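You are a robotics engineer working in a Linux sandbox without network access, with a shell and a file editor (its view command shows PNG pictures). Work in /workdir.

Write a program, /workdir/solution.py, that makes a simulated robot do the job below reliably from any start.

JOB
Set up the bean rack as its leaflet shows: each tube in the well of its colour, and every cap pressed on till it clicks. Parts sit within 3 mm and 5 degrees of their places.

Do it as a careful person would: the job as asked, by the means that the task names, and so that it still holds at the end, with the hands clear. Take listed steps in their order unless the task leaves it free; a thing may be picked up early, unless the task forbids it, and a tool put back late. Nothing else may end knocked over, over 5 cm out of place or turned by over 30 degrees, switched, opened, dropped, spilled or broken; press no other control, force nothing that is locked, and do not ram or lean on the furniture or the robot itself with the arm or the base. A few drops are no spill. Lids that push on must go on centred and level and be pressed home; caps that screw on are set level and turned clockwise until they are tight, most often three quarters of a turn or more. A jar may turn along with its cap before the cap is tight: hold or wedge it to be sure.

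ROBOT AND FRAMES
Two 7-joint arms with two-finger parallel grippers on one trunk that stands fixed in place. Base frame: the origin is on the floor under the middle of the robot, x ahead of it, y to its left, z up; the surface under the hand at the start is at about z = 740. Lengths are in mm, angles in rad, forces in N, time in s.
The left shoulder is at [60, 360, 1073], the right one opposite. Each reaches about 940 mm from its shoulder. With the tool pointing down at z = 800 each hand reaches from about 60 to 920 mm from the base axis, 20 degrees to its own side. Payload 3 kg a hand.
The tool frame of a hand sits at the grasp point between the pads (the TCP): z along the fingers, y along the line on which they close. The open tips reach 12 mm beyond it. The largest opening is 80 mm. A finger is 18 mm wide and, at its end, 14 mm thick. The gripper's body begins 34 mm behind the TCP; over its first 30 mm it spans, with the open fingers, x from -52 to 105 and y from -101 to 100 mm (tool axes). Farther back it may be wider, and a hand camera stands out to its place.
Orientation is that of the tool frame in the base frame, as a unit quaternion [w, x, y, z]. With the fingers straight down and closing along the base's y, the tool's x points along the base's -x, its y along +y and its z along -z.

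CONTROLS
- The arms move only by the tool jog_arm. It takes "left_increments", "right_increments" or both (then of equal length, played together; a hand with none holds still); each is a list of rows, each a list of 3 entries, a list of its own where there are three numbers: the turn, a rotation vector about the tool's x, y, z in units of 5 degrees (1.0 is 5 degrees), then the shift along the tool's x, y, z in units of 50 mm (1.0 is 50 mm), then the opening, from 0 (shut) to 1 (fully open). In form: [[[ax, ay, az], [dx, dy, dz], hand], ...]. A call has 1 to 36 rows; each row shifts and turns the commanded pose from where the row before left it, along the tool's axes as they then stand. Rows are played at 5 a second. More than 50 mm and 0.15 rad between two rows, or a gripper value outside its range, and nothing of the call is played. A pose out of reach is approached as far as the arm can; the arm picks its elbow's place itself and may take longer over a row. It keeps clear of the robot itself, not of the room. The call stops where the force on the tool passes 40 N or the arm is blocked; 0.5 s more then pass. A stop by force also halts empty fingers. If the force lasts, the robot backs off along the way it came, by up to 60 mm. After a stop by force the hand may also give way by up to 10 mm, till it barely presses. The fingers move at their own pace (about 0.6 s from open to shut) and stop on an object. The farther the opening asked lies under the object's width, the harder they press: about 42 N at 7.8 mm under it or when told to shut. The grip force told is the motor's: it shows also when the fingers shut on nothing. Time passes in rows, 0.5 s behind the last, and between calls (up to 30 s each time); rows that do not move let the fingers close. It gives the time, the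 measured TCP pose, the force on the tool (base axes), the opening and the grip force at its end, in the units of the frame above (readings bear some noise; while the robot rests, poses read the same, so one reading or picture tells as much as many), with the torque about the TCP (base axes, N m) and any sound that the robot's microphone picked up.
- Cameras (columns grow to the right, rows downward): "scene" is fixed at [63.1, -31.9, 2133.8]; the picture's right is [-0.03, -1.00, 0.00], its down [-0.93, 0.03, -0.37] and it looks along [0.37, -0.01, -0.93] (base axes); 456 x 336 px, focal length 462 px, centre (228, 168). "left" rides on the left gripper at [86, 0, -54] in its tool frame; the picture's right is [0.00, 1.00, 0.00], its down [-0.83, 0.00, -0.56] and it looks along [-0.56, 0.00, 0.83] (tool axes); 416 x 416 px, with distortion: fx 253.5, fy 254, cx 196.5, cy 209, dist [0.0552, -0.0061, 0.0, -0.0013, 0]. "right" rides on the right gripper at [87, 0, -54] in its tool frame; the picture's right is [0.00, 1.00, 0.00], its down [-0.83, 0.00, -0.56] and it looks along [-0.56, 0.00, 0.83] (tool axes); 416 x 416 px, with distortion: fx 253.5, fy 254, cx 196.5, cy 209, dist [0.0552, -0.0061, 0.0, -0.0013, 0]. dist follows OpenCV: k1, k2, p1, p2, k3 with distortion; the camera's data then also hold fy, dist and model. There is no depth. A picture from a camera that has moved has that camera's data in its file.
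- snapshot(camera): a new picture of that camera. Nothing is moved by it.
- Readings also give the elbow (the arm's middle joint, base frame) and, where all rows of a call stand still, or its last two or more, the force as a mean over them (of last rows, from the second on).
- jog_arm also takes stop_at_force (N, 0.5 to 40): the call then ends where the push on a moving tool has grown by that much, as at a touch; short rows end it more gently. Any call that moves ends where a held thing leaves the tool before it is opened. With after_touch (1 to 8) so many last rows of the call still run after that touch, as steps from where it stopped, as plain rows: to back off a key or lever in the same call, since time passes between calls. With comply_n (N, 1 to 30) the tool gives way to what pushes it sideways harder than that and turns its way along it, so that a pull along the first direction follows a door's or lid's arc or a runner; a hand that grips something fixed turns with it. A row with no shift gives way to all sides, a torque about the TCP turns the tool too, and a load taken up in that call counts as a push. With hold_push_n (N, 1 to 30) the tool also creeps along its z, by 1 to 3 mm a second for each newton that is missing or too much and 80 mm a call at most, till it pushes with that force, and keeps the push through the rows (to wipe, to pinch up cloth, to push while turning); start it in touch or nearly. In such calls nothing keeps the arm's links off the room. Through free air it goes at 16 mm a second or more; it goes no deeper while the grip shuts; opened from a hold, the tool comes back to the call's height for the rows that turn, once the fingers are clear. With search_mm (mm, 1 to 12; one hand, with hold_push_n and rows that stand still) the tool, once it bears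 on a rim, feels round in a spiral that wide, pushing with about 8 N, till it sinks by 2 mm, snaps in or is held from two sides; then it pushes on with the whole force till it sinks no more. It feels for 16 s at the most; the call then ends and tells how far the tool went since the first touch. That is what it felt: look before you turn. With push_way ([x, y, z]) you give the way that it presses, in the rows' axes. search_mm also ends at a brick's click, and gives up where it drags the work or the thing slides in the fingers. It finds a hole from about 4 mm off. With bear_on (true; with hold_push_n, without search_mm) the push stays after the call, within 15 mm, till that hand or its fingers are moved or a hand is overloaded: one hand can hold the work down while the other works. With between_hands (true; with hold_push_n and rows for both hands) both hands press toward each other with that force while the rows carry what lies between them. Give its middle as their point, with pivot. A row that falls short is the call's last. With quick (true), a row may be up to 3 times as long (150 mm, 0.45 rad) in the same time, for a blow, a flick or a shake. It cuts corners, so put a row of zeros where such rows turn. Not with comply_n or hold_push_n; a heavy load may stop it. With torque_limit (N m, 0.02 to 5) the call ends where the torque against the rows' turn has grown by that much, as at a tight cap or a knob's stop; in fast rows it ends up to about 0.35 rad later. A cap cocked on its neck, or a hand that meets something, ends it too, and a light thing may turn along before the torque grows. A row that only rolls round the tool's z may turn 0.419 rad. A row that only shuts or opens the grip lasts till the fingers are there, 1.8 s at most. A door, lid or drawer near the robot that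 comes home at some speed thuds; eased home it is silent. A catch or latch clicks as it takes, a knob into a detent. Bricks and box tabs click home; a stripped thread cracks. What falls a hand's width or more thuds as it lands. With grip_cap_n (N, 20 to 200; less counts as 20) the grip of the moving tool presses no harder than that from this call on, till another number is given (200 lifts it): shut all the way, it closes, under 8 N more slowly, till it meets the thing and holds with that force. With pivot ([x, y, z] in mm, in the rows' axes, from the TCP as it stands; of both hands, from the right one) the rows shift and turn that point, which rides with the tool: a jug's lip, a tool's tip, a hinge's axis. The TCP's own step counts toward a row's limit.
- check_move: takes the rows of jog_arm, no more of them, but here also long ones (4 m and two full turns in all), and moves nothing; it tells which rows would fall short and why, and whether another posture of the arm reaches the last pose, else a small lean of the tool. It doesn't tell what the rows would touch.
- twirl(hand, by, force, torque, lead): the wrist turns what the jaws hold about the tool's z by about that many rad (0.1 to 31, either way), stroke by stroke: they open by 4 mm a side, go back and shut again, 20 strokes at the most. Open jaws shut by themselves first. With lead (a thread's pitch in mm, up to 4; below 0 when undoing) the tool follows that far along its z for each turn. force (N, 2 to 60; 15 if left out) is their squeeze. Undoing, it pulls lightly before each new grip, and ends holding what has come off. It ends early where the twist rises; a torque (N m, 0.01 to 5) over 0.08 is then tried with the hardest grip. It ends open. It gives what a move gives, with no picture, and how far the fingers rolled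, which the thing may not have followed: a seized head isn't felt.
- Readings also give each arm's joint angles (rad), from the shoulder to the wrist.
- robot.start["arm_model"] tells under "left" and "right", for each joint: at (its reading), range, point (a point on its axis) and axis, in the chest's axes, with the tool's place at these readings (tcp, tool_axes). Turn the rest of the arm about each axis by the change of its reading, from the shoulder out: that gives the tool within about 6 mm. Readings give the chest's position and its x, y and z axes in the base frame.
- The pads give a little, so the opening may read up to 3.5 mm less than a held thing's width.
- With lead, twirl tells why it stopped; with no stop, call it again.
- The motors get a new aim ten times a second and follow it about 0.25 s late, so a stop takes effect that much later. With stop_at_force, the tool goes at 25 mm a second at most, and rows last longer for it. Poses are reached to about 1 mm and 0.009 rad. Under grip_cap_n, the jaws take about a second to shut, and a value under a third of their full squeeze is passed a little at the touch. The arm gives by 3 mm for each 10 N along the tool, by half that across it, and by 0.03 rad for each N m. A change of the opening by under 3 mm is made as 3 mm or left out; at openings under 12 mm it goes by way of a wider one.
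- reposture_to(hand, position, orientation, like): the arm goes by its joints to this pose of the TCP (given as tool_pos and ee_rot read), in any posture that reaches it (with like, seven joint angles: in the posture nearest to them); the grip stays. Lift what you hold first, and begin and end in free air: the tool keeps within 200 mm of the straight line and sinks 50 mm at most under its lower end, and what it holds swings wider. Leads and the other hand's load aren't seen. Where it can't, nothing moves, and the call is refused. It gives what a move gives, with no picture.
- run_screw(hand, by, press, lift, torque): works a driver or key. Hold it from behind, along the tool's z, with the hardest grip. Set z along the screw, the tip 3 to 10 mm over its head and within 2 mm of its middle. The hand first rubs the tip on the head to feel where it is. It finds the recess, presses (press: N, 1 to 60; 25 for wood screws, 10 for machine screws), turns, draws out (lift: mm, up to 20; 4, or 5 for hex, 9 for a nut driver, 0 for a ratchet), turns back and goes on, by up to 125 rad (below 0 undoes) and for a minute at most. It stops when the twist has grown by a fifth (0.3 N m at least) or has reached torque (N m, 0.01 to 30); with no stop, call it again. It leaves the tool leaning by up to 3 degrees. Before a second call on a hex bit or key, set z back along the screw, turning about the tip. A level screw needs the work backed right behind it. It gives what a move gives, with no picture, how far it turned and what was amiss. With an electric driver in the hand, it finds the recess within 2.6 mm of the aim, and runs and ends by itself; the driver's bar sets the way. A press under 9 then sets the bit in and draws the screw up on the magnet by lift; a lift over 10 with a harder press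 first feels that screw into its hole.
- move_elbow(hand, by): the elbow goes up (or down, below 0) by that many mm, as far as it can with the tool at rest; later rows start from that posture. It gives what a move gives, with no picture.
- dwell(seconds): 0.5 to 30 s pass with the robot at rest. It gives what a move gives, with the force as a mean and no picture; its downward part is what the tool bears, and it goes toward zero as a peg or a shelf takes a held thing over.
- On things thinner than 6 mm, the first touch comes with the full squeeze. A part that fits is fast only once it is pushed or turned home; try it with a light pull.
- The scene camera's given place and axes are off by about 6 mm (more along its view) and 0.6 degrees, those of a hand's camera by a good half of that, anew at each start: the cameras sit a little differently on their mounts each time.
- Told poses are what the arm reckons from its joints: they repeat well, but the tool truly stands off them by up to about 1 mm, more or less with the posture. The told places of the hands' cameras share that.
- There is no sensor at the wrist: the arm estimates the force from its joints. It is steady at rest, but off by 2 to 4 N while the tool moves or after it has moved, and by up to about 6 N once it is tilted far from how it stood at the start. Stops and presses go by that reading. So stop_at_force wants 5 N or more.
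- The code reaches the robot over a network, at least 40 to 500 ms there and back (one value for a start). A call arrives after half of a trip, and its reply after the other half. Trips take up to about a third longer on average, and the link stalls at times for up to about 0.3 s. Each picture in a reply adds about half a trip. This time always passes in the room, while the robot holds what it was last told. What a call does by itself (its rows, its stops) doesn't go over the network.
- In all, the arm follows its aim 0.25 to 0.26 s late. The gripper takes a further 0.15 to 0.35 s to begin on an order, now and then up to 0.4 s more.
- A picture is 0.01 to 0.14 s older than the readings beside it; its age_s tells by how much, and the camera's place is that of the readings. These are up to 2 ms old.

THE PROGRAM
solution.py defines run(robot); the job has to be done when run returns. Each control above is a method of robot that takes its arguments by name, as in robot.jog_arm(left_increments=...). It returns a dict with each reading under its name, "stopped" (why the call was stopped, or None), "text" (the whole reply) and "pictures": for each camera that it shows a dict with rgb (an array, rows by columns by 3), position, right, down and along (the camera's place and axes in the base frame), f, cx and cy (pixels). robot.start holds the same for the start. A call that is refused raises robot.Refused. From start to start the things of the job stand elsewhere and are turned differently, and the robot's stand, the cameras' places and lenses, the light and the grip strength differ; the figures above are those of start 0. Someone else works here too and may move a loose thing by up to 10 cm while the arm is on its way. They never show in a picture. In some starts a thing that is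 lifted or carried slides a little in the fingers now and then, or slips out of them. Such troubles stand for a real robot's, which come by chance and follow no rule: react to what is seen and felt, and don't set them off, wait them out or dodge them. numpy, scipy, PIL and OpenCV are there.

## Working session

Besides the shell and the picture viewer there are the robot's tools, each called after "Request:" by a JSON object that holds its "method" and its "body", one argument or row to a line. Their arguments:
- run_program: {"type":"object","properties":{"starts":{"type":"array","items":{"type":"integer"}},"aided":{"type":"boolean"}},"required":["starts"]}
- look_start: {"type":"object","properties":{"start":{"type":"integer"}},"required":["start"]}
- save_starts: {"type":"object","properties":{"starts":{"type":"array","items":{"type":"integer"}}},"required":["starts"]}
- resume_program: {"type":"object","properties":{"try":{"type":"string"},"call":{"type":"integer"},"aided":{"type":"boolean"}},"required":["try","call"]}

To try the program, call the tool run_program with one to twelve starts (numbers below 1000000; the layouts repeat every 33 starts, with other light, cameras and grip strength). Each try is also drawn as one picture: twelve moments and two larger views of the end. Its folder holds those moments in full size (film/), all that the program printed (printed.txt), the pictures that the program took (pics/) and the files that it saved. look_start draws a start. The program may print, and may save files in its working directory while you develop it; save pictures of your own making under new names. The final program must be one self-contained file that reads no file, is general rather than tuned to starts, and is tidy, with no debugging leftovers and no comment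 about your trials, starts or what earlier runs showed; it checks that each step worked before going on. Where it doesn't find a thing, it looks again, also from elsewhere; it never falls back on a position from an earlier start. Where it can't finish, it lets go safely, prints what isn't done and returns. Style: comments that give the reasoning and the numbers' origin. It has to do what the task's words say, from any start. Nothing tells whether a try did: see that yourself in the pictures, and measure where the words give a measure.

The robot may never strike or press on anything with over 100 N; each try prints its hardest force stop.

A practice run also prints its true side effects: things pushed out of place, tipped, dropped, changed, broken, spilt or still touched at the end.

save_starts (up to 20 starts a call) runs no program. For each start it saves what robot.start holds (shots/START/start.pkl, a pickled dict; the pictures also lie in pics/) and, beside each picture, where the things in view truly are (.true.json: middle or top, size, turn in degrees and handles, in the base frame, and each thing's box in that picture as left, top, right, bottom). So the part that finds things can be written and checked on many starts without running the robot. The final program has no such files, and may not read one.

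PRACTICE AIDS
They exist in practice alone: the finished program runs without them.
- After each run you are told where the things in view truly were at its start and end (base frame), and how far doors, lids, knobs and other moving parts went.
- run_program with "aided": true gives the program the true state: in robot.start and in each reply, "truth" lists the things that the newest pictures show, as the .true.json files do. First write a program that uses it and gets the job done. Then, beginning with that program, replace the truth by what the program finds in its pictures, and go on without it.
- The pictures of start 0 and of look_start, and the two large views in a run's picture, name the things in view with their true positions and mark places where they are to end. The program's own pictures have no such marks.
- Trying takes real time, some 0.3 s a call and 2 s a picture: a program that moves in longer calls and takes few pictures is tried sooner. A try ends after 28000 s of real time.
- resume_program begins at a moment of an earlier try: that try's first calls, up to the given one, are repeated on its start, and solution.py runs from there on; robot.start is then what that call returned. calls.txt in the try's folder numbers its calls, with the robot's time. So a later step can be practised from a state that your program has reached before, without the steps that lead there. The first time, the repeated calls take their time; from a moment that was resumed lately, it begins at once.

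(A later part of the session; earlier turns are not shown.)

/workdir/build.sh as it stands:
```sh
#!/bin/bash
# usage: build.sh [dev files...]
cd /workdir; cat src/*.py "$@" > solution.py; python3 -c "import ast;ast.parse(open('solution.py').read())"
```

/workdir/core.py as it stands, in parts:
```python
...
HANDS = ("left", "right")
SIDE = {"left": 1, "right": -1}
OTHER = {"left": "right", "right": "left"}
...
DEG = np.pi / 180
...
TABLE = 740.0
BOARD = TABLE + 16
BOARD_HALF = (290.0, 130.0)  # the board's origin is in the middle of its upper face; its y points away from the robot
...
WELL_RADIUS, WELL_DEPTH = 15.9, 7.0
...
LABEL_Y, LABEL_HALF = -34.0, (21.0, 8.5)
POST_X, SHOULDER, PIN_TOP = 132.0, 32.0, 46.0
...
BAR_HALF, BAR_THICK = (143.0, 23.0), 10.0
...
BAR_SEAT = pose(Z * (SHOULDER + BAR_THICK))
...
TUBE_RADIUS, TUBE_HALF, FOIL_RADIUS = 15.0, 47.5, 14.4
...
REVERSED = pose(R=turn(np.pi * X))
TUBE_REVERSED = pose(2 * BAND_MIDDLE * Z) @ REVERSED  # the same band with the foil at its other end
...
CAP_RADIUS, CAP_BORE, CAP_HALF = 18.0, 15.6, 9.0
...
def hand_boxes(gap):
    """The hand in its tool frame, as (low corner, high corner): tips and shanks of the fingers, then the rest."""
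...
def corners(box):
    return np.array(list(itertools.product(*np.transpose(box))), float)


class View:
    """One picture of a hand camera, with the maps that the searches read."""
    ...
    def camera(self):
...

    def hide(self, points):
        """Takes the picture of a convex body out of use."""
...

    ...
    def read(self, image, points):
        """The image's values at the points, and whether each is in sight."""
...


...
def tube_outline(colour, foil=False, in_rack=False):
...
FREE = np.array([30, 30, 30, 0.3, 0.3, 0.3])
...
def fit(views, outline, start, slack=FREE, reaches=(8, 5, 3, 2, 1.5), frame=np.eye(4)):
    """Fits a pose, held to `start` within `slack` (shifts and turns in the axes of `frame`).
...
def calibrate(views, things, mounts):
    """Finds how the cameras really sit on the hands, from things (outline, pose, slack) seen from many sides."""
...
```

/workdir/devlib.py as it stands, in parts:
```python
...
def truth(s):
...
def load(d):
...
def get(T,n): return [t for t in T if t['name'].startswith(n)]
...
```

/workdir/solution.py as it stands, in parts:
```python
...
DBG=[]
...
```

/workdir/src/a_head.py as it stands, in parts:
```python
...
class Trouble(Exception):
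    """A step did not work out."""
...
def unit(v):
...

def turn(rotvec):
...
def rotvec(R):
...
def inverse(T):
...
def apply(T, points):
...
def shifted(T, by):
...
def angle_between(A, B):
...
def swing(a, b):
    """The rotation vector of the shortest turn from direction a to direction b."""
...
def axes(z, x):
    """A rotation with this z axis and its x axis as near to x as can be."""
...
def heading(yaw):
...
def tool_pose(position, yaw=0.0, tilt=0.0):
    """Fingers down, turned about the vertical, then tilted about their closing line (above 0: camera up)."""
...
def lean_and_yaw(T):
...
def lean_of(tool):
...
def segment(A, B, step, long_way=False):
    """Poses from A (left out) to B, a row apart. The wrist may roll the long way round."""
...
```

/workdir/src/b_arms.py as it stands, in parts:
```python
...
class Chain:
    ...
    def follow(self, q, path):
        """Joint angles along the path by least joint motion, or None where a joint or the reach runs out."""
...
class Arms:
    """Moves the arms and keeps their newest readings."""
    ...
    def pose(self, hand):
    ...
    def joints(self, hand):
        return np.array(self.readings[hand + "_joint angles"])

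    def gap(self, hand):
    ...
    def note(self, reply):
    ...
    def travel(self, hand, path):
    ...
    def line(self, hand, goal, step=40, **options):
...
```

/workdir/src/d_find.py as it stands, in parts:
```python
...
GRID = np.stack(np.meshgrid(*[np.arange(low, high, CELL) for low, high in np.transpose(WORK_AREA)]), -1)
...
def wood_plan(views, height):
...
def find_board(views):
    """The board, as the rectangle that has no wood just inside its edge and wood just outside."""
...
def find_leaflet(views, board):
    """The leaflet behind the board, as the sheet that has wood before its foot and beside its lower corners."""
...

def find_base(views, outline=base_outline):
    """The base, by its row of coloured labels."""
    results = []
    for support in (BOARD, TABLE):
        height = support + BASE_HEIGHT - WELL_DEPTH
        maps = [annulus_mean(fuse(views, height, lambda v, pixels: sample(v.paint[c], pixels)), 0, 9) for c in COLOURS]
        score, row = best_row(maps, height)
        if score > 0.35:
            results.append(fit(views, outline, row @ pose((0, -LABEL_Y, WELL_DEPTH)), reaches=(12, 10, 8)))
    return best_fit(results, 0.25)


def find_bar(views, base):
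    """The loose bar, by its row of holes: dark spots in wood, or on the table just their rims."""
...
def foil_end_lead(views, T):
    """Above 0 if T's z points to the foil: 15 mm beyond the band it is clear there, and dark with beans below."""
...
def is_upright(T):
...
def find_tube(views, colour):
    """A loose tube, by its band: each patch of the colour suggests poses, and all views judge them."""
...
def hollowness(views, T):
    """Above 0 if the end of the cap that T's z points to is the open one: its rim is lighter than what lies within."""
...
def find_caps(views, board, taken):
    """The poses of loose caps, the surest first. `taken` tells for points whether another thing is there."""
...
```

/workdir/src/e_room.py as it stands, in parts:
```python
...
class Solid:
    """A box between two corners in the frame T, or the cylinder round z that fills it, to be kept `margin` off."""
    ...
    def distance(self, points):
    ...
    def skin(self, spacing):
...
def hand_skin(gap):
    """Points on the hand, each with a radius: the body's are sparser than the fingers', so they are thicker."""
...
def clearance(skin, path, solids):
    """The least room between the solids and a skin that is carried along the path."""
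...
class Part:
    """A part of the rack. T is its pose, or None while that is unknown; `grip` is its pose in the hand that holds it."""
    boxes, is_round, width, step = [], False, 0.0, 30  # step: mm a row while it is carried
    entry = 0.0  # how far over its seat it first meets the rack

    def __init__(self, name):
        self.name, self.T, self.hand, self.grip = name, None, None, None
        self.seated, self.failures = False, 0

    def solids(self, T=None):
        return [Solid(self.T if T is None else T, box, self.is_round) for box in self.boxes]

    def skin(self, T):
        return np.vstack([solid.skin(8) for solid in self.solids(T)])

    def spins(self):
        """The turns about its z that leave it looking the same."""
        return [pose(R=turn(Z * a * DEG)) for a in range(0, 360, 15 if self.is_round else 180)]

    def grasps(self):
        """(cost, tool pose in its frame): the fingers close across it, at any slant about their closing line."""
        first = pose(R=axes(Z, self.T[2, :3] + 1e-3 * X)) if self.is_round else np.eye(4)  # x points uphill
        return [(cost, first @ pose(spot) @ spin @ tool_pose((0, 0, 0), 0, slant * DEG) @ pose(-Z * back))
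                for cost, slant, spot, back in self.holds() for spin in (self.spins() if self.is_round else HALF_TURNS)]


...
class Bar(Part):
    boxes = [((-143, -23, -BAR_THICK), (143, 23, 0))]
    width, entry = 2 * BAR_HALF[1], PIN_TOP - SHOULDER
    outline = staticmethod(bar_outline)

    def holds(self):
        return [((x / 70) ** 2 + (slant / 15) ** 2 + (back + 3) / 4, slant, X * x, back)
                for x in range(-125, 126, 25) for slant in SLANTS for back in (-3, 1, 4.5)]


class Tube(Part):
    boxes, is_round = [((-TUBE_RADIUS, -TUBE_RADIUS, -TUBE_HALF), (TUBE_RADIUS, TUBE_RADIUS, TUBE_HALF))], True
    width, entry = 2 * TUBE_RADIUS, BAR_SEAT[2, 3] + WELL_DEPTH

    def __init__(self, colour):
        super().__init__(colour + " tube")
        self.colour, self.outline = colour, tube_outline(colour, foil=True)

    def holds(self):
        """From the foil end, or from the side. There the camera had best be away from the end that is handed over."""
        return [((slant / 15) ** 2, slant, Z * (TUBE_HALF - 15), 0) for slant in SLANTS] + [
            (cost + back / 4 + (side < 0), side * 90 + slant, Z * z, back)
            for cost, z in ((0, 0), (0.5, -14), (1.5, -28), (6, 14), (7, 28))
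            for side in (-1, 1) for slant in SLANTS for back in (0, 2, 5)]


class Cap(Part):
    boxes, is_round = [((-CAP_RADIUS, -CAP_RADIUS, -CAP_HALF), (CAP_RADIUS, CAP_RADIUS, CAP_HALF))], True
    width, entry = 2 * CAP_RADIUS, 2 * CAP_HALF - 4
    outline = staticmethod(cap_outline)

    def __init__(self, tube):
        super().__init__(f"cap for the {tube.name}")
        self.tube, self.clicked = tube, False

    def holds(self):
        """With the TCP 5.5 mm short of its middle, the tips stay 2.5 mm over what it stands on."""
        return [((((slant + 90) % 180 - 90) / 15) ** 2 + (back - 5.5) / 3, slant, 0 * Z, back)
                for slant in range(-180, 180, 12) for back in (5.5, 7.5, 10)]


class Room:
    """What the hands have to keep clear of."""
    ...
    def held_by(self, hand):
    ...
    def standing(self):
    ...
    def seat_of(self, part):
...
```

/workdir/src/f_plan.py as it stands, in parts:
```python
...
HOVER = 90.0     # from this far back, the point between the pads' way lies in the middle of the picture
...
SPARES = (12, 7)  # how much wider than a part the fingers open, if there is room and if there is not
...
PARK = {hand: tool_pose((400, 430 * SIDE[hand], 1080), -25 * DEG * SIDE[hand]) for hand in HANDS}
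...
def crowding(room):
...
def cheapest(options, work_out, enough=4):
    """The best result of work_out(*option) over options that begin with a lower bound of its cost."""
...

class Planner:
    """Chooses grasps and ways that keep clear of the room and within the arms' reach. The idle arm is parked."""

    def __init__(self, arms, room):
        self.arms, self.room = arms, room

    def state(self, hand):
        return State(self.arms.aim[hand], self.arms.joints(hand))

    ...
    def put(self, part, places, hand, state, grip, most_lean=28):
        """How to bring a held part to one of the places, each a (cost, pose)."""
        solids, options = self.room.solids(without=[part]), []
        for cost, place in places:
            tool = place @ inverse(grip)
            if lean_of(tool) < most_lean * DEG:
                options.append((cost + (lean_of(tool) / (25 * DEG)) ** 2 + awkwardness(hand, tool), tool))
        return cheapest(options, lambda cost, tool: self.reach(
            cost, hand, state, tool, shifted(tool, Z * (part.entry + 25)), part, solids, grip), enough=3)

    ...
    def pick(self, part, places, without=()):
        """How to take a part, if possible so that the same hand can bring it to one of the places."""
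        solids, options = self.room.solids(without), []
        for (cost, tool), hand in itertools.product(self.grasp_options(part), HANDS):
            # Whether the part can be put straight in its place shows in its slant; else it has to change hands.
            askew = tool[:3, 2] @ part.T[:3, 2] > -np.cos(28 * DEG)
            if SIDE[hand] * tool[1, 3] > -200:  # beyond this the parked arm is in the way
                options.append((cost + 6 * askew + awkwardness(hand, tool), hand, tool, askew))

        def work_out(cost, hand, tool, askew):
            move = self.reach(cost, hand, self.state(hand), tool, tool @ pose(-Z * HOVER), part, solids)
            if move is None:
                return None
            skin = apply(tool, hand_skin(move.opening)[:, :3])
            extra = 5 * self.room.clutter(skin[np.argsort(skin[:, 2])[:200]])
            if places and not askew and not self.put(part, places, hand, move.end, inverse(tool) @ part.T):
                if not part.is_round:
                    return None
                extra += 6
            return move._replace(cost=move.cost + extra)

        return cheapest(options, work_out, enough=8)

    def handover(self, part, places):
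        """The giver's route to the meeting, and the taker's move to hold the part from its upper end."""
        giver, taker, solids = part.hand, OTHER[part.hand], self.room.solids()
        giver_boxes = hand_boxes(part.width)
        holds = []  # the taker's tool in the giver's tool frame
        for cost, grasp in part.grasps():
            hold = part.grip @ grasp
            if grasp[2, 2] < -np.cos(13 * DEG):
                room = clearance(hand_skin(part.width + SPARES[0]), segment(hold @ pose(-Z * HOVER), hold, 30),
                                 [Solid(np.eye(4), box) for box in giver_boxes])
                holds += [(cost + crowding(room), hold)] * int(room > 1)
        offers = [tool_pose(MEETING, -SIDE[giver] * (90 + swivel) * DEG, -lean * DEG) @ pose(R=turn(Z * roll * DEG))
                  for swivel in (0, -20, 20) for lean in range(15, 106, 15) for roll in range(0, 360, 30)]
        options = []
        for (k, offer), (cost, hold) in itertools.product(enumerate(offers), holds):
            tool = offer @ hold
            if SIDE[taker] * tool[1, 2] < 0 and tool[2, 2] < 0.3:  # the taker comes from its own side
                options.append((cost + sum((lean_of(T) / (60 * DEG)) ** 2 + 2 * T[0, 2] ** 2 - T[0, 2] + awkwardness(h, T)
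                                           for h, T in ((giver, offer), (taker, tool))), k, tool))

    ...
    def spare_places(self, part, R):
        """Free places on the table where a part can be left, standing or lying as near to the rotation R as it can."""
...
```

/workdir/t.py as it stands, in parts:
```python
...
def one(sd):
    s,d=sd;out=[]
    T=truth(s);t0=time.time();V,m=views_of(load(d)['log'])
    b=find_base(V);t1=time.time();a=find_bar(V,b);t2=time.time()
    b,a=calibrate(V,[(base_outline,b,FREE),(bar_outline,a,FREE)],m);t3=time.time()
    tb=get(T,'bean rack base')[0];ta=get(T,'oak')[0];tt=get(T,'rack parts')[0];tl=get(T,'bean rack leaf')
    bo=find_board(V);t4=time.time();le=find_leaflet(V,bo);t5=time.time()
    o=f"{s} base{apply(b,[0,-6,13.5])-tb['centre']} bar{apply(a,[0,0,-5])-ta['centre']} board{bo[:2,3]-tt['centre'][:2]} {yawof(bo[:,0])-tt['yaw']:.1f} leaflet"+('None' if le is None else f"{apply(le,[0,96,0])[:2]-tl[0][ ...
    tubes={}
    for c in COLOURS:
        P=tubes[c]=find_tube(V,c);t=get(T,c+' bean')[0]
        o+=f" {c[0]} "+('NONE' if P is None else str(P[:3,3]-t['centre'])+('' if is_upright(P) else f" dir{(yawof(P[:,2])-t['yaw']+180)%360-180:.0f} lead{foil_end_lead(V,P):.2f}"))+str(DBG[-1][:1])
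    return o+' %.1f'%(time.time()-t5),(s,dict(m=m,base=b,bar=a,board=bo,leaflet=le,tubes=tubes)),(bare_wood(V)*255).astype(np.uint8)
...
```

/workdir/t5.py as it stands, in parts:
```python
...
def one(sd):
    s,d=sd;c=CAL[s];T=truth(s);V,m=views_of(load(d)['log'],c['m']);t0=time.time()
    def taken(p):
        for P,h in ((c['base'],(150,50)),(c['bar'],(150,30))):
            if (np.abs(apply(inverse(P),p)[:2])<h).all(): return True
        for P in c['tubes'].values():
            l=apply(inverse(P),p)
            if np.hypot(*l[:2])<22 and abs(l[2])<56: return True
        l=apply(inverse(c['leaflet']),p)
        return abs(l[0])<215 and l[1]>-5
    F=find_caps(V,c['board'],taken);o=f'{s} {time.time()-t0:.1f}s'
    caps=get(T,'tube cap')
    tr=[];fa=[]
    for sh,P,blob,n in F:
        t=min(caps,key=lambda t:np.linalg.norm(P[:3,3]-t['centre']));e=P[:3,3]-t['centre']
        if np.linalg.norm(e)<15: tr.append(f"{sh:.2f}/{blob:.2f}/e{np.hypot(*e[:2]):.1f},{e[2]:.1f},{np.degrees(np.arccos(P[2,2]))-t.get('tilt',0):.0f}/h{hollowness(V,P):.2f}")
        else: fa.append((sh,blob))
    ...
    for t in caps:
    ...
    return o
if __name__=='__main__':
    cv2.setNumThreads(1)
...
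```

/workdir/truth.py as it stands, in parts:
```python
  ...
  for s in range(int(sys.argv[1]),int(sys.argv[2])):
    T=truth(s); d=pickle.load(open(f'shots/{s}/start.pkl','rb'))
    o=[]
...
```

```bash
cd /workdir && python3 - <<'E'
s=open('src/e_room.py').read()
s=s.replace('''    entry = 0.0  # how far over its seat it first meets the rack
''','''    entry, hover = 0.0, 25.0  # how far over its seat it first meets the rack, and from where the seat is looked at
''')
s=s.replace("width, entry = 2 * BAR_HALF[1], PIN_TOP - SHOULDER\n    outline = staticmethod(bar_outline)","width, entry, hover = 2 * BAR_HALF[1], PIN_TOP - SHOULDER, 55.0\n    outline = seated_outline = staticmethod(bar_outline)")
s=s.replace("width, entry = 2 * TUBE_RADIUS, BAR_SEAT[2, 3] + WELL_DEPTH","width, entry, hover = 2 * TUBE_RADIUS, BAR_SEAT[2, 3] + WELL_DEPTH, 75.0")
s=s.replace("width, entry = 2 * CAP_RADIUS, 2 * CAP_HALF - 4\n    outline = staticmethod(cap_outline)","width, entry, hover = 2 * CAP_RADIUS, 2 * CAP_HALF - 4, 62.0\n    outline = seated_outline = staticmethod(cap_outline)")
s=s.replace('''        self.colour, self.outline = colour, tube_outline(colour, foil=True)
''','''        self.colour, self.outline = colour, tube_outline(colour, foil=True)
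        self.seated_outline = tube_outline(colour, in_rack=True)
''')
s=s.replace('''    def spins(self):''','''    def displacement(self, A, B):
        """How far its corners lie apart between two poses."""
        points = np.vstack([corners(box) for box in self.boxes]) * ((0.7, 0.7, 1) if self.is_round else 1)
        return np.linalg.norm(apply(A, points) - apply(B, points), axis=1).max()

    def squared(self, grip):
        """The grip once the pads have centred the part and turned it parallel to themselves."""
        across = unit(grip[1, :3] * (self.is_round, 1, self.is_round * 0))
        grip = pose(R=turn(swing(grip[:3, :3] @ across, Y))) @ grip
        return shifted(grip, -Y * grip[1, 3])

    def spins(self):''').replace("self.is_round * 0","0")
open('src/e_room.py','w').write(s)
s=open('src/f_plan.py').read()
s=s.replace("Z * (part.entry + 25)","Z * part.hover")
open('src/f_plan.py','w').write(s)
s=open('src/d_find.py').read()
s=s.replace('''def find_base(views, outline=base_outline):
    """The base, by its row of coloured labels."""''','''def find_base(views):
    """The base, with or without the bar on it, by its row of coloured labels."""''')
s=s.replace('''            results.append(fit(views, outline, row @ pose((0, -LABEL_Y, WELL_DEPTH)), reaches=(12, 10, 8)))
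''','''            results += [fit(views, outline, row @ pose((0, -LABEL_Y, WELL_DEPTH)), reaches=(12, 10, 8))
                        for outline in (base_outline, rack_outline)]
''')
open('src/d_find.py','w').write(s)
E
cat > src/g_job.py <<'E'


# ---------------------------------------------------------------- the job

# Where the left hand looks from, as (x, y, z, yaw, tilt); the right hand mirrors it. All lie over the tallest things
# and before the leaflet. The second tour is for when something was not found.
TOURS = (((420, 230, 1080, 0, 10), (690, 260, 1040, 0, 10), (680, 280, 1020, -90, 0), (560, 120, 1020, -160, 0),
          (500, 110, 990, -70, 25), (560, 20, 990, 0, 0), (640, 160, 1020, 55, 0)),
         ((330, 80, 1050, -30, 15), (480, 420, 1050, -20, 20), (720, 430, 1040, -30, 15), (730, 60, 990, -60, 20),
          (520, 300, 1040, -120, 20)))

# How far a fit may stray from what is expected: of a part at rest (base axes), of one in the fingers that has kept
# its place, and of one that has slid between the pads (tool axes).
RESTING = (30, 30, 0.7, 0.15 * DEG, 0.15 * DEG, 0.5)
LEANING = (30, 30, 1.5, 2 * DEG, 2 * DEG, 0.5)
GRIPPED = (0.8, 1.5, 0.8, 0.3 * DEG, 0.5 * DEG, 0.3 * DEG)
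SLID = (15, 1.5, 15, 0.4 * DEG, 20 * DEG, 0.4 * DEG)

TOUCH = 7.0  # N; the force reading wanders by up to 4 N
MOST_FAILURES = 6  # for one part


class Job:
    def __init__(self, robot):
        self.robot, self.arms, self.room = robot, Arms(robot), Room()
        self.planner = Planner(self.arms, self.room)
        self.mounts, self.calibrated = {hand: np.eye(4) for hand in HANDS}, False
        self.parked_joints = {}

    # ---- moving

    def check_hold(self, hand):
        part = self.room.held_by(hand)
        if part and not -5 < self.arms.gap(hand) - part.width < 3:
            part.hand = part.T = None
            raise Trouble(f"the {part.name} has left the fingers")

    def carry(self, hand, path):
        try:
            self.arms.travel(hand, path)
        finally:
            self.check_hold(hand)

    def go(self, hand, goal):
        """Goes there by a clear way. Tells whether there was one."""
        part = self.room.held_by(hand)
        route, _ = self.planner.route(hand, self.planner.state(hand), goal, part.width + 4 if part else 80,
                                      self.room.solids(), part, part and part.grip)
        if route:
            self.arms.opening[hand] = 0 if part else 80
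            self.carry(hand, route)
        return bool(route)

    def park(self, hand):
        """Takes the hand out of the other's way, and back to its usual posture if the elbow has wandered."""
        arms = self.arms
        if distance(arms.aim[hand], PARK[hand]) > 5 and not self.go(hand, PARK[hand]):
            self.carry(hand, segment(arms.aim[hand], shifted(arms.aim[hand], Z * max(0, 1000 - arms.aim[hand][2, 3])), 30))
        usual = self.parked_joints.setdefault(hand, arms.joints(hand))
        if distance(arms.aim[hand], PARK[hand]) > 5 or np.abs(arms.joints(hand) - usual).max() > 0.5:
            arms.reposture(hand, PARK[hand], usual)
            self.check_hold(hand)

    # ---- looking

    def look(self, hand):
        reply = self.arms.note(self.robot.snapshot(camera=hand))
        return View(reply["pictures"][hand], hand, self.arms.pose(hand), self.arms.gap(hand), self.mounts)

    def hide_around(self, view, T, but=()):
        """Takes what is held, and the parts that stand between the camera and the pose T, out of the picture."""
        eye = view.camera[:3, 3]
        for part in self.room.parts:
            if part.hand:
                part.T = self.arms.pose(part.hand) @ part.grip
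            if part.T is not None and part not in but and part is not self.room.base and (
                    part.hand or np.linalg.norm(part.T[:3, 3] - eye) < np.linalg.norm(T[:3, 3] - eye) - 10):
                view.hide(part.skin(part.T))
        return view

    def tour(self, hand, stations):
        self.park(OTHER[hand])
        views = [self.look(hand) for station in stations if self.go(hand, station)]
        part = self.room.held_by(hand)
        for view in views if part else ():
            view.hide(part.skin(view.tool @ part.grip))
        return views

    def rack_views(self):
        """Two close pictures of the rack from its side, low enough to show the bands under the caps."""
        base = self.room.base.T
        away = base[:3, 1] * np.sign(base[0, 1])
        stations = [tool_pose(apply(base, (x, 0, 175)) - 45 * away, np.arctan2(away[1], away[0])) for x in (-65, 65)]
        hand = min(HANDS, key=lambda h: (bool(self.room.held_by(h)), distance(self.arms.aim[h], base)))
        return self.tour(hand, stations)

    def survey(self):
        """Finds everything anew."""
        room, views = self.room, []
        for stations in TOURS:
            for hand in HANDS:
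                s = SIDE[hand]
                views += self.tour(hand, [tool_pose((x, s * y, z), s * yaw * DEG, tilt * DEG)
                                          for x, y, z, yaw, tilt in stations])
            self.take_stock(views)
            if room.leaflet is not None and all(part.hand or part.T is not None for part in room.parts):
                break
        if room.board is None:
            raise Trouble("the board was not found")

    def take_stock(self, views):
        room, base, bar = self.room, self.room.base, self.room.bar
        for part in room.standing():
            part.T = None
        if not base.hand:
            base.T = find_base(views)
        if base.T is None:
            return
        if base.seated:
            self.check_seats(views + self.rack_views())
        if not (bar.hand or bar.seated):
            bar.T = find_bar(views, base.T)
        if not self.calibrated and bar.T is not None:
            base.T, bar.T = calibrate(views, [(base_outline, base.T, FREE), (bar_outline, bar.T, FREE)], self.mounts)
            self.calibrated = True
        board = find_board(views)
        if board is None:
            return
        leaflet = find_leaflet(views, board)
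        room.board, room.leaflet = board, room.leaflet if leaflet is None else leaflet
        room.wood = wood_plan(views, TABLE)
        for tube in room.tubes:
            if not (tube.hand or tube.seated):
                tube.T = find_tube(views, tube.colour)
        solids = room.solids()[4:]
        caps = find_caps(views, board, lambda spot: min(s.distance(spot) for s in solids) < 7)
        for cap, T in zip([cap for cap in room.caps if not (cap.hand or cap.seated)], caps):
            cap.T = T

    def check_seats(self, views):
        """Sees which parts sit in the rack."""
        room = self.room
        outline = rack_outline if room.bar.seated else base_outline
        room.base.T = fit(views, outline, room.base.T, RESTING)[0]
        for part in room.parts[1:]:
            if not part.hand:
                under = part.tube if isinstance(part, Cap) else room.base
                part.seated = under.seated and self.sits(part, views)
                if isinstance(part, Cap) and not part.seated:
                    part.clicked = False

    def sits(self, part, views):
        seat = self.room.seat_of(part)
        T, share, count = fit(views, part.seated_outline, seat, (1.5, 1.5, 10, 2 * DEG, 2 * DEG, 0.5 * DEG))
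        there = share > 0.55 and count > 15 and part.displacement(T, seat) < 4.5
        if there:
            part.T = T
        return there

    def look_again(self, part, view):
        """Fits a loose part in a close picture."""
        flat = np.abs(part.T[2, :3]).max() > np.cos(2 * DEG) or isinstance(part, Tube)
        T, share, count = fit([self.hide_around(view, part.T, but=[part])], part.outline, part.T,
                              RESTING if flat else LEANING)
        if share < 0.55 or count < 15:
            raise Trouble(f"the {part.name} is not where it was")
        if isinstance(part, Tube) and not is_upright(T) and foil_end_lead([view], T) < -0.05:
            T = T @ TUBE_REVERSED
        if isinstance(part, Cap) and hollowness([view], T) > 0:
            T = T @ REVERSED
        part.T = T

    def see_grip(self, part, view):
        """Sees how the part sits in the fingers."""
        expected = view.tool @ part.grip
        kept = fit([view], part.outline, expected, GRIPPED, (3, 2, 1.5), view.tool)
        slid = fit([view], part.outline, expected, SLID, (10, 8, 5, 3, 2, 1.5), view.tool)
        T, share, _ = slid if slid[1] > kept[1] + 0.08 or part.displacement(slid[0], kept[0]) > 3 and slid[1] > kept[1] else kept
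        if share > 0.4:
            part.grip = inverse(view.tool) @ T

    def see_seat(self, part, view):
        """Sees where exactly the part has to go, with the camera that has just seen the part."""
        room = self.room
        if isinstance(part, Cap):
            under, outline, slack = part.tube, tube_outline(part.tube.colour, True, True), (4, 4, 1, DEG, DEG, DEG)
        else:
            under, outline, slack = room.base, rack_outline if room.bar.seated else base_outline, (4, 4, 1, 0.1 * DEG, 0.1 * DEG, DEG)
        self.hide_around(view, room.seat_of(part), but=[under, room.bar] if room.bar.seated else [under])
        T, share, count = fit([view], outline, under.T, slack, (5, 3, 2, 1.5))
        if share < 0.5 or count < 15:
            raise Trouble(f"the seat of the {part.name} is not where it was")
        under.T = T

    # ---- handling

    def close_on(self, part, hand, tool):
        """Moves the open fingers in along their own line, shuts them, and sees that they have the part."""
        arms, back = self.arms, self.arms.aim[hand]
        near = tool @ pose(-Z * 45)
        stop = arms.play(hand, segment(back, near, 15)) or arms.play(hand, segment(near, tool, 5), stop_at_force=TOUCH)
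        if part is self.room.base and not stop:  # get all of the block that there is
            arms.line(hand, shifted(tool, -Z * 6), 1, stop_at_force=TOUCH)
            arms.line(hand, shifted(arms.aim[hand], Z * 1.0))
        if not stop or distance(arms.pose(hand), tool) < 3:
            opening = arms.opening[hand]
            arms.grip(hand, 0)
            if -5 < arms.gap(hand) - part.width < 3:
                return part.squared(inverse(arms.pose(hand)) @ part.T)
            arms.grip(hand, opening)
        arms.line(hand, back, 15)
        raise Trouble(f"the fingers missed the {part.name}")

    def take(self, part, places):
        for _ in range(4):
            move = self.planner.pick(part, places)
            if move is None:
                self.make_room(part)
                continue
            hand, grasp = move.hand, inverse(part.T) @ move.tool
            self.park(OTHER[hand])
            self.arms.opening[hand] = move.opening
            self.carry(hand, move.route)
            self.look_again(part, self.look(hand))
            tool = part.T @ grasp
            room = clearance(hand_skin(move.opening), segment(self.arms.aim[hand], tool, 12), self.room.solids())
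            if distance(tool, move.tool) < 12 and angle_between(tool, move.tool) < 8 * DEG and room > -1.5:
                part.grip, part.hand = self.close_on(part, hand, tool), hand
                self.carry(hand, segment(self.arms.aim[hand], shifted(self.arms.aim[hand], Z * 12), 5))
                return
        raise Trouble(f"there is no way to take the {part.name}")

    def make_room(self, part):
        """Moves a loose part aside that keeps the hand from this one."""
        loose = [p for p in self.room.standing() if not p.seated and p is not part and distance(p.T, part.T) < 220]
        loose.sort(key=lambda p: (not p.is_round, distance(p.T, part.T)))
        for other in [p for p in loose if self.planner.pick(part, None, without=[p])] + loose:
            if self.planner.pick(other, None):
                self.take(other, None)
                return self.leave(other)
        raise Trouble(f"the {part.name} is out of reach")

    def hand_over(self, part, places):
        """Turns the part the right way up by passing it to the other hand."""
        arms, giver, taker = self.arms, part.hand, OTHER[part.hand]
        self.park(taker)
        for _ in range(3):
            move = self.planner.handover(part, places)
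            if move is None:
                break
            planned = part.grip
            self.carry(giver, move.route[0])
            own = self.look(giver)
            self.see_grip(part, own)
            if isinstance(part, Tube) and foil_end_lead([own], own.tool @ part.grip) < -0.05:
                part.grip = part.grip @ TUBE_REVERSED
            if part.displacement(planned, part.grip) > 6:
                continue
            grasp = inverse(arms.aim[giver] @ planned) @ move.tool
            arms.opening[taker] = move.opening
            self.carry(taker, move.route[1])
            view = self.look(taker)
            for box in hand_boxes(arms.gap(giver))[:4]:
                view.hide(apply(arms.pose(giver), corners(box)))
            part.T = arms.pose(giver) @ part.grip
            T, share, _ = fit([view], part.outline, part.T, (1.5, 1.5, 1.5, DEG, DEG, DEG), (4, 3, 2, 1.5))
            part.T = T if share > 0.5 else part.T
            part.grip, part.hand = self.close_on(part, taker, part.T @ grasp), taker
            arms.grip(giver, part.width + SPARES[0])
            self.carry(giver, segment(arms.aim[giver], arms.aim[giver] @ pose(-Z * HOVER), 20))
            self.check_hold(taker)
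            return self.park(giver)
        self.leave(part)
        raise Trouble(f"there is no way to turn the {part.name} over")

    def line_up(self, part, places, most_lean=28):
        """Carries the part over one of the places(), and looks. Returns the tool's pose for it, and the opening."""
        hand, arms = part.hand, self.arms
        self.park(OTHER[hand])
        for _ in range(3):
            choices = places()
            move = self.planner.put(part, choices, hand, self.planner.state(hand), part.grip, most_lean)
            if move is None:
                return None
            place = move.tool @ part.grip
            self.carry(hand, move.route)
            self.see_grip(part, view := self.look(hand))
            if part.displacement(place, move.tool @ part.grip) < 8:
                return place, move.opening, view
        raise Trouble(f"the {part.name} keeps sliding in the fingers")

    def lower(self, part, place, entry):
        """Lowers the part till it stands, feeling for the way in where it catches. Tells whether it got down."""
        arms, hand, tool = self.arms, part.hand, place @ inverse(part.grip)
        high, low = shifted(tool, Z * (entry + 20)), shifted(tool, Z * (entry + 7))
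        self.carry(hand, segment(arms.aim[hand], high, 15) + segment(high, low, 4))
        # The arm lags its aim by up to 1 mm; making up for all of that at once overshoots.
        start = shifted(low, 0.7 * (low - arms.pose(hand))[:3, 3] * (1, 1, 0))
        for searches_left in (2, 1, 0):
            bottom = shifted(start, Z * (tool[2, 3] - 6 - start[2, 3]))
            arms.play(hand, [start] + segment(start, bottom, 2), stop_at_force=TOUCH)
            self.check_hold(hand)
            if arms.pose(hand)[2, 3] - tool[2, 3] < 4.5:
                return True
            if not (entry and searches_left):
                break
            arms.play(hand, [arms.aim[hand]] * 3, hold_push_n=8, search_mm=4.5, push_way=(-tool[2, :3]).tolist())
            start = shifted(arms.aim[hand], 0 * Z)
        self.carry(hand, segment(arms.aim[hand], shifted(arms.aim[hand], Z * (entry + 20)), 8))
        return False

    def press(self, hand):
        """Presses down, about 10 N more with each step, till the cap clicks or the arm's limit of 40 N is reached."""
        arms = self.arms
        for _ in range(8):
            if arms.clicked or arms.play(hand, [shifted(arms.aim[hand], -Z * 1.2)] * 2):
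                break
        arms.play(hand, [shifted(arms.pose(hand), Z * 0.5)])

    def release(self, part, opening):
        arms, hand = self.arms, part.hand
        part.T, part.hand = arms.pose(hand) @ part.grip, None
        arms.grip(hand, opening)
        self.carry(hand, segment(arms.aim[hand], shifted(arms.aim[hand], Z * 75), 15))
        return self.look(hand)

    def leave(self, part):
        """Puts a held part down on a free place of the table."""
        R = (self.arms.aim[part.hand] @ part.grip)[:3, :3]
        part.T = self.arms.aim[part.hand] @ part.grip
        found = self.line_up(part, lambda: self.planner.spare_places(part, R), most_lean=45)
        if not (found and self.lower(part, found[0], 0)):
            raise Trouble(f"there is no place to leave the {part.name}")
        view = self.release(part, found[1])
        part.T = found[0]
        self.look_again(part, view)

    def set_base(self):
        """Sets the base flat on the table before the board."""
        base, sites = self.room.base, self.planner.sites()
        if not base.hand:
            self.take(base, sites)
        found = self.line_up(base, lambda: sites)
        if not (found and self.lower(base, found[0], 0)):
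            raise Trouble("the base could not be set down")
        view = self.release(base, found[1])
        base.T, base.seated = found[0], True
        self.look_again(base, view)

    def install(self, part):
        """Brings the bar, a tube or a cap to its seat."""
        room = self.room

        def places():
            return [(0, room.seat_of(part) @ spin) for spin in part.spins()]

        if not part.hand:
            self.take(part, places())
        for _ in range(4):
            found = self.line_up(part, places)
            if found is None:
                self.hand_over(part, places()) if part.is_round else self.leave(part)
                if not part.hand:
                    return
                continue
            (place, opening, view), hand = found, part.hand
            spin = inverse(room.seat_of(part)) @ place
            if part is room.bar:  # it hides the base, so step aside
                over = self.arms.aim[hand]
                if not any(self.go(hand, shifted(over, over[:3, 1] * side)) for side in (95 * np.sign(over[0, 1]), -95 * np.sign(over[0, 1]))):
                    raise Trouble("there is no view of the base")
                view = self.look(hand)
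                self.go(hand, over)
            self.see_seat(part, view)
            self.arms.clicked = False
            if self.lower(part, room.seat_of(part) @ spin, part.entry):
                if isinstance(part, Cap):
                    self.press(hand)
                    part.clicked = self.arms.clicked
                view = self.release(part, opening)
                part.seated = self.sits(part, [self.hide_around(view, part.T, but=[part, room.bar])])
                if not part.seated:
                    raise Trouble(f"the {part.name} does not seem to sit right")
                return
        self.leave(part)
        raise Trouble(f"the {part.name} does not go in")

    def press_again(self, cap):
        """Presses a cap that has not clicked with the shut fingertips."""
        arms = self.arms
        hand = min(HANDS, key=lambda h: distance(arms.aim[h], cap.T))
        self.park(OTHER[hand])
        tips = tool_pose(apply(cap.T, Z * (CAP_HALF + 12)), -SIDE[hand] * 60 * DEG)
        if not self.go(hand, shifted(tips, Z * 30)):
            raise Trouble(f"the {cap.name} is out of reach")
        arms.grip(hand, 0)
        arms.clicked = False
        arms.line(hand, shifted(tips, -Z * 6), 3, stop_at_force=TOUCH)
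        self.press(hand)
        cap.clicked = arms.clicked
        self.carry(hand, segment(arms.aim[hand], shifted(tips, Z * 60), 15))
        if not cap.clicked:
            cap.failures += MOST_FAILURES // 2

    # ---- the order of things

    def undone(self):
        return [p for p in self.room.parts if not p.seated or isinstance(p, Cap) and not p.clicked]

    def next_part(self):
        """The leaflet's next part that has not been given up and has something to sit on."""
        room = self.room
        for part in self.undone():
            under = part.tube if isinstance(part, Cap) else room.bar if part in room.tubes else room.base
            if part.failures < MOST_FAILURES and (under.seated or part is room.base):
                return part
        return None

    def step(self, part):
        for held in [p for p in self.room.parts if p.hand and p is not part]:
            self.leave(held)
        if part.T is None and not part.hand:
            raise Trouble(f"the {part.name} was not found")
        if part is self.room.base:
            self.set_base()
        elif part.seated:
            self.press_again(part)
        else:
            self.install(part)

    def do(self):
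        unsure, part = True, self.room.base
        for _ in range(60):
            try:
                if unsure:
                    self.survey()
                unsure, part = False, self.next_part()
                if part is None and self.room.base.T is not None:
                    self.check_seats(self.rack_views())
                    unsure = self.next_part() is not None
                if part is None and not unsure:
                    break
                if part:
                    self.step(part)
            except (Trouble, self.robot.Refused) as trouble:
                print("Looking again, as", trouble)
                unsure = True
                if part:
                    part.failures += 1

    def finish(self):
        for part in [p for p in self.room.parts if p.hand]:
            try:
                self.leave(part)
            except (Trouble, self.robot.Refused) as trouble:
                print("Not put down:", trouble)
        for hand in HANDS:
            try:
                self.park(hand)
            except (Trouble, self.robot.Refused) as trouble:
                print("Not parked:", trouble)
        undone = [part.name for part in self.undone()]
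        print("Not done: " + ", ".join(undone) if undone else "The rack is set up, and all five caps have clicked.")


def run(robot):
    job = Job(robot)
    job.do()
    job.finish()
E
python3 - <<'E'
s=open('/workdir/src/b_arms.py').read()
s+='''
    def reposture(self, hand, goal, joints):
        x, y, z, w = Rotation.from_matrix(goal[:3, :3]).as_quat()
        self.note(self.robot.reposture_to(hand=hand, position=goal[:3, 3].tolist(), orientation=[w, x, y, z],
                                          like=joints.tolist()))
        self.aim[hand] = self.pose(hand)
'''
open('/workdir/src/b_arms.py','w').write(s)
E
cat > sim.py <<'E'
# offline: plan the whole job on true layouts, with kinematics only
from devlib import *
from multiprocessing import Pool
import traceback
def true_room(room,s):
    T=truth(s);tt=get(T,'rack parts')[0]
    room.board=pose((*tt['centre'][:2],BOARD),turn(Z*tt['yaw']*DEG))
    tl=get(T,'bean rack leaf')
    room.leaflet=pose((*tl[0]['centre'][:2],TABLE),turn(Z*tl[0]['yaw']*DEG))@pose((0,-96,0)) if tl else room.board@pose((280,160,-16))
    room.wood=np.ones(GRID.shape[:2],np.float32)
    t=get(T,'bean rack base')[0];R=turn(Z*t['yaw']*DEG)
    if t['tilt']: R=turn(Y*t['tilt']*DEG)@R
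    room.base.T=pose(t['centre'],R)@pose((0,6,-13.5))
    t=get(T,'oak')[0];room.bar.T=pose(t['centre'],turn(Z*t['yaw']*DEG))@pose(Z*5)
    for u in room.tubes:
        t=get(T,u.colour+' bean')[0];u.T=pose(t['centre'],axes(heading(t['yaw']*DEG),Z) if t['tilt']>45 else np.eye(3))
    for u,t in zip(room.caps,get(T,'tube cap')):
        R=np.eye(3)
        if t['tilt']>150: R=turn(np.pi*X)
        elif t['tilt']>10:
            l=apply(inverse(room.board),t['centre']);k=(np.abs(l[:2])-BOARD_HALF).argmax();o=room.board[:3,k]*np.sign(l[k])
            R=axes(Z+np.tan(t['tilt']*DEG)*o,o)
        u.T=pose(t['centre'],R)
class Fake:
    def __init__(s,start): s.start=start
def desc(tool):
    l,y=lean_and_yaw(tool);return f"y{y/DEG:.0f}l{lean_of(tool)/DEG:.0f}"
def one(s):
    st=pickle.load(open(f'shots/{s}/start.pkl','rb'));a=Arms(Fake(st));room=Room();true_room(room,s);P=Planner(a,room);out=[];t00=time.time();flag=''
    def play(h,path):
        tr=a.chain[h].follow(a.joints(h),path)
        if tr is None: raise Trouble('follow')
        a.readings[h+'_joint angles']=tr[-1];a.aim[h]=path[-1]
    home={}
    def park(h):
        if distance(a.aim[h],PARK[h])>5:
            r,_=P.route(h,P.state(h),PARK[h],80,room.solids())
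            if r is None: raise Trouble('park')
            play(h,r)
        u=home.setdefault(h,a.joints(h))
        if np.abs(a.joints(h)-u).max()>0.5: a.readings[h+'_joint angles']=u;out.append('R')
    try:
        for h in HANDS: park(h)
        for p in room.parts:
            t0=time.time()
            places=P.sites() if p is room.base else [(0,room.seat_of(p)@k) for k in p.spins()]
            m=P.pick(p,places)
            if m is None:
                out.append(p.name[:3]+':NOPICK');flag='!!';p.T=places[0][1];continue
            h=m.hand;park(OTHER[h]);play(h,m.route);play(h,segment(a.aim[h],m.tool,30));p.grip=inverse(m.tool)@p.T;p.hand=h
            o=f"{p.name[:3]}:{h[0].upper()}{desc(m.tool)}c{m.cost:.0f}"+('n' if m.opening-p.width<10 else '')+(f"x{abs(inverse(p.grip)[0,3]):.0f}" if p is room.bar else '')
            m=P.put(p,places,h,P.state(h),p.grip)
            if m is None:
                m=P.handover(p,places)
                if m is None: out.append(o+'>NOHAND');flag='!!';p.T=places[0][1];p.hand=None;play(h,segment(a.aim[h],shifted(a.aim[h],Z*100),30));continue
                play(h,m.route[0]);g=h;h=m.hand;play(h,m.route[1]);play(h,segment(a.aim[h],m.tool,30))
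                o+=f">[{desc(a.aim[g])} {desc(m.tool)}c{m.cost:.0f}]"
                p.grip=inverse(m.tool)@a.aim[g]@p.grip;p.hand=h;play(g,segment(a.aim[g],a.aim[g]@pose(-Z*HOVER),30));park(g)
                m=P.put(p,places,h,P.state(h),p.grip)
            play(h,m.route);play(h,segment(a.aim[h],m.tool,30));p.T=m.tool@p.grip;p.hand=None;p.seated=True
            play(h,segment(m.tool,shifted(m.tool,Z*75),30))
            out.append(o+f">{desc(m.tool)}c{m.cost:.0f}"+(f"@{p.T[0,3]:.0f},{p.T[1,3]:.0f}" if p is room.base else '')+(f"({time.time()-t0:.0f}s)" if time.time()-t0>6 else ''))
    except Exception as e: out.append('EXC '+traceback.format_exc()[-400:]);flag='!!'
    return flag,f"{s}{flag} {time.time()-t00:.0f}s "+' '.join(out)
if __name__=='__main__':
    cv2.setNumThreads(1);S=[int(x) for x in sys.argv[1].split(',')] if sys.argv[1]!='all' else range(33)
    R=Pool(2).map(one,S,1);open('data/sim.txt','w').write('\n'.join(r[1] for r in R))
    for f,r in R:
        if f or len(sys.argv)>2: print(r)
E
OMP_NUM_THREADS=1 python3 sim.py 0,16 v
```

```text
0!! 7s bas:Ly-91l0c2>y-91l0c1@334,-27 gui:Ly-91l0c0x0>y-91l0c1 red:Ly-60l0c0>y-91l0c1 yel:Ly-45l0c0>y-91l0c0 gre:Ly-77l0c7>[y-90l45 y90l45c1]>y89l0c0 blu:Ly-45l0c0>y-106l0c1 EXC orkdir/sim.py", line 58, in one
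    p.grip=inverse(m.tool)@a.aim[g]@p.grip;p.hand=h;play(g,segment(a.aim[g],a.aim[g]@pose(-Z*HOVER),30));park(g)
                                                                                                         ~~~~^^^
  File "/workdir/sim.py", line 38, in park
    if r is None: raise Trouble('park')
                  ^^^^^^^^^^^^^^^^^^^^^
core.Trouble: park

16!! 13s bas:Ly-87l0c2>y-90l0c4@305,-0 gui:Ry90l0c0x0>y90l0c0 red:Ly-60l0c0>y-105l0c1 yel:Ry88l0c7>NOHAND gre:Ly-75l0c0>y-105l0c0 blu:Ly-75l0c0>y-90l0c1 R pur:Ly-84l12c8>[y-100l45 y70l63c2]>y90l0c1 cap:Ry180l24c3>y135l12c1 cap:Ry76l26c3>y90l12c1 cap:Ry60l0c0>y105l0c0 cap:Ry45l0c0>y105l0c1 cap:Ry60l0c0>y105l0c1
```

```bash
cd /workdir && python3 - <<'E'
s=open('src/e_room.py').read()
s=s.replace("(cost + back / 4 + (side < 0), side","(cost + back / 4 + (side > 0), side")
open('src/e_room.py','w').write(s)
s=open('src/f_plan.py').read()
a=s.index("        giver_boxes = hand_boxes(part.width)\n");b=s.index("        offers = [")
s=s[:a]+"        giver_boxes, holds = hand_boxes(part.width), list(second_holds(part, part.grip))\n"+s[b:]
s=s.replace('''class Planner:''','''def second_holds(part, grip):
    """(cost, pose in the holding tool's frame) of the ways in which the other hand can take a part from its upper end."""
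    holder = [Solid(np.eye(4), box) for box in hand_boxes(part.width)]
    for cost, grasp in part.grasps():
        if grasp[2, 2] < -np.cos(13 * DEG):
            hold = grip @ grasp
            room = clearance(hand_skin(part.width + SPARES[0]), segment(hold @ pose(-Z * HOVER), hold, 30), holder)
            if room > 1:
                yield cost + crowding(room), hold


class Planner:''')
s=s.replace('''            if places and not askew and not self.put(part, places, hand, move.end, inverse(tool) @ part.T):
                if not part.is_round:
                    return None
                extra += 6
''','''            grip = inverse(tool) @ part.T
            if places and (askew or not self.put(part, places, hand, move.end, grip)):
                # If it cannot be handed over either, it can at least be left at a better place.
                extra += 6 * (not askew) + 15 * (not part.is_round or next(second_holds(part, grip), None) is None)
''')
s=s.replace("        return cheapest(options, work_out, enough=8)","        return cheapest(options, work_out, enough=12)")
open('src/f_plan.py','w').write(s)
s=open('sim.py').read()
s=s.replace("if r is None: raise Trouble('park')","if r is None: out.append('NOPARK'+str(a.joints(h))+desc(a.aim[h]));a.aim[h]=PARK[h];a.readings[h+'_joint angles']=home[h];return")
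open('sim.py','w').write(s)
E
OMP_NUM_THREADS=1 python3 sim.py 0,16,3,10 v
```

```text
0!! 44s bas:Ly-91l0c2>y-91l0c1@334,-27 gui:Ly-91l0c0x0>y-91l0c1 red:Ly-60l0c0>y-91l0c1 yel:Ly-45l0c0>y-91l0c0 gre:Ly-77l0c6>[y-90l45 y90l45c1]>y89l0c0 blu:Ly-45l0c0>y-106l0c1 NOPARK[-1.7  0.4  2.3  2.6  0.9  0.2 -1.9]y-100l45 pur:Ly-90l12c7>[y-100l45 y70l63c2]>y74l0c1 cap:Ly-45l12c8>NOHAND cap:Ry60l0c0>y104l0c1 cap:Ry179l19c2>y104l12c1 cap:Ry60l0c0>y89l0c1 cap:Ry75l23c2>y74l12c1
16!! 24s bas:Ly-87l0c2>y-90l0c4@305,-0 gui:Ry90l0c0x0>y90l0c0 red:Ly-60l0c0>y-105l0c1 yel:Ry88l0c23>NOHAND gre:Ly-75l0c0>y-105l0c0 blu:Ly-75l0c0>y-90l0c1 R pur:Ly-84l12c7>[y-100l45 y70l63c2]>y90l0c1 cap:Ry180l24c3>y135l12c1(8s) cap:Ry76l26c3>y90l12c1 cap:Ry60l0c0>y105l0c0 cap:Ry45l0c0>y105l0c1 cap:Ry60l0c0>y105l0c1
3 19s bas:Ly99l18c6>y-90l18c1@385,-0 gui:Ly-90l12c2x49>y-90l12c1 red:Ly-45l0c0>y-105l0c1 yel:Ly-75l0c0>y-90l0c1 gre:Ly-60l0c0>y-90l0c0 blu:Ly-45l0c0>y-90l0c0 R pur:Ly180l0c7>[y-90l45 y75l45c1]>y90l0c1 cap:Ry60l0c0>y90l0c0 cap:Ry60l0c0>y90l0c0 R cap:Ly-150l0c7>[y-30l90 y102l78c5]>y-90l12c4 cap:Ly-90l0c2>y-90l0c0 cap:Ry75l0c0>y105l0c1
10!! 11s bas:NOPICK gui:Ly-90l0c0x25>y-90l0c0 red:Ly-45l0c0>y-75l0c0 yel:Ly-45l0c0>y-90l0c0 gre:Ly-45l0c0>y-90l0c0 blu:Ly-3l12c8>[y110l60 y78l53c5]>y75l12c0 pur:Ly-75l0c0>y-90l0c1 cap:Ry60l0c0>y90l0c1 cap:Ry75l0c0>y90l0c1 cap:Ry60l0c0>y90l0c0 cap:Ry90l23c2>y90l12c1 cap:Ry75l0c0>y75l0c0
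```

```bash
cd /workdir && df -h . | tail -1 && cat > dev_job.py <<'E'

import pickle,time,sys,traceback
np.set_printoptions(suppress=True,precision=1,linewidth=200)
LOG=[];JOGS=[];DBG=open('dbg.txt','w',buffering=1)
def dbg(*a): print(*a,file=DBG)
def caller(n=2): return sys._getframe(n).f_code.co_name
def tdesc(T):
    l,y=lean_and_yaw(T);return f"{T[:3,3]} y{y/DEG:.0f} l{lean_of(T)/DEG:.0f}"
_fit=fit
def fit(views,outline,start,*a,**k):
    r=_fit(views,outline,start,*a,**k);c=caller()
    if c in('look_again','see_grip','see_seat','sits','hand_over','check_seats','recheck'):
        F=views[0].tool if c=='see_grip' else np.eye(4)
        dbg(f"    fit {c} v{len(LOG)-1} d{F[:3,:3].T@(r[0]-start)[:3,3]} r{F[:3,:3].T@rotvec(r[0][:3,:3]@start[:3,:3].T)/DEG} sh{r[1]:.2f} n{r[2]}")
    return r
_lead=foil_end_lead
def foil_end_lead(views,T):
    r=_lead(views,T)
    if caller()!='settle_tube': dbg(f"    lead {caller()} {r:.2f}")
    return r
_hol=hollowness
def hollowness(views,T):
    r=_hol(views,T)
    if caller()!='settle_cap': dbg(f"    hollow {caller()} {r:.2f}")
    return r
class Proxy:
    def __init__(s,robot): s.r=robot;s.start=robot.start;s.Refused=robot.Refused;s.n=0
    def __getattr__(s,name):
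        def f(**k):
            s.n+=1
            r=getattr(s.r,name)(**k);s.last=r
            if name!='snapshot':
                h='left' if 'left_increments' in k or k.get('hand')=='left' else 'right'
                if r['stopped'] or r.get('heard') or name!='jog_arm': dbg(f"    #{s.n} {name} {h} {np.array(r[h+'_tool_pos'])} F{np.array(r[h+'_force'])} gap{r[h+'_finger_gap']} {r.get('heard') or ''} {(r['stopped'] or '')[:110]}")
            return r
        return f
_play=Arms.play
def play(self,hand,path,**o):
    q=self.joints(hand);T0=self.aim[hand];r=_play(self,hand,path,**o)
    JOGS.append((hand,q,T0,path,self.joints(hand),r))
    if r=='it fell short': dbg('    SHORT',hand,tdesc(self.pose(hand)),'wanted',tdesc(path[-1]),self.joints(hand))
    return r
Arms.play=play
class DevJob(Job):
    def look(self,hand):
        reply=self.arms.note(self.robot.snapshot(camera=hand));p=dict(reply['pictures'][hand])
        v=View(p,hand,self.arms.pose(hand),self.arms.gap(hand),self.mounts)
        p['rgb']=cv2.imencode('.png',p['rgb'])[1]
        LOG.append(dict(hand=hand,picture=p,tool=v.tool,gap=self.arms.gap(hand),tag=caller(),truth=reply.get('truth'),call=self.robot.n,mounts=dict(self.mounts),
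            parts={x.name:(x.T,x.hand,x.grip,x.seated) for x in self.room.parts}))
        return v
def trace(name):
    f=getattr(Job,name)
    def g(self,*a,**k):
        t=time.process_time()
        dbg(f"{'' if name in('step','survey') else '  '}#{self.robot.n} t{self.arms.readings['clock']:.0f} {name}",*[x.name for x in a if isinstance(x,Part)],*[x for x in a if isinstance(x,str)],*[tdesc(x) for x in a if name=='close_on' and isinstance(x,np.ndarray)])
        try: r=f(self,*a,**k)
        except Exception as e: dbg('  !!',name,repr(e)[:200]);raise
        if name=='close_on': dbg('    gap',self.arms.gap(a[1]),'grip',r[:3,3],'q',self.arms.joints(a[1]))
        if name=='lower': dbg('    ->',r,'left',(self.arms.pose(a[0].hand)-a[1]@inverse(a[0].grip))[:3,3],tdesc(self.arms.pose(a[0].hand)))
        if name=='survey': dbg('  '+' '.join(f"{x.name[:3]}"+('*' if x.seated else '')+('None' if x.T is None else f"{x.T[:3,3].round().astype(int)}z{x.T[2,2]:.1f}") for x in self.room.parts))
        return r
    setattr(DevJob,name,g)
for n in 'survey step close_on make_room hand_over lower press leave press_again check_seats'.split(): trace(n)
def run(robot):
    job=DevJob(Proxy(robot))
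    try:
        job.do();job.finish()
    finally:
        dbg('END calls',job.robot.n,'clock',job.arms.readings['clock'],'pics',len(LOG),'cpu',round(time.process_time()))
        pickle.dump(dict(log=LOG,jogs=JOGS,start={k:v for k,v in robot.start.items() if k!='pictures'}),open('log.pkl','wb'))
E
./build.sh dev_job.py
```

```text
/dev/vda        252G  1.8G   80G   3% /
```

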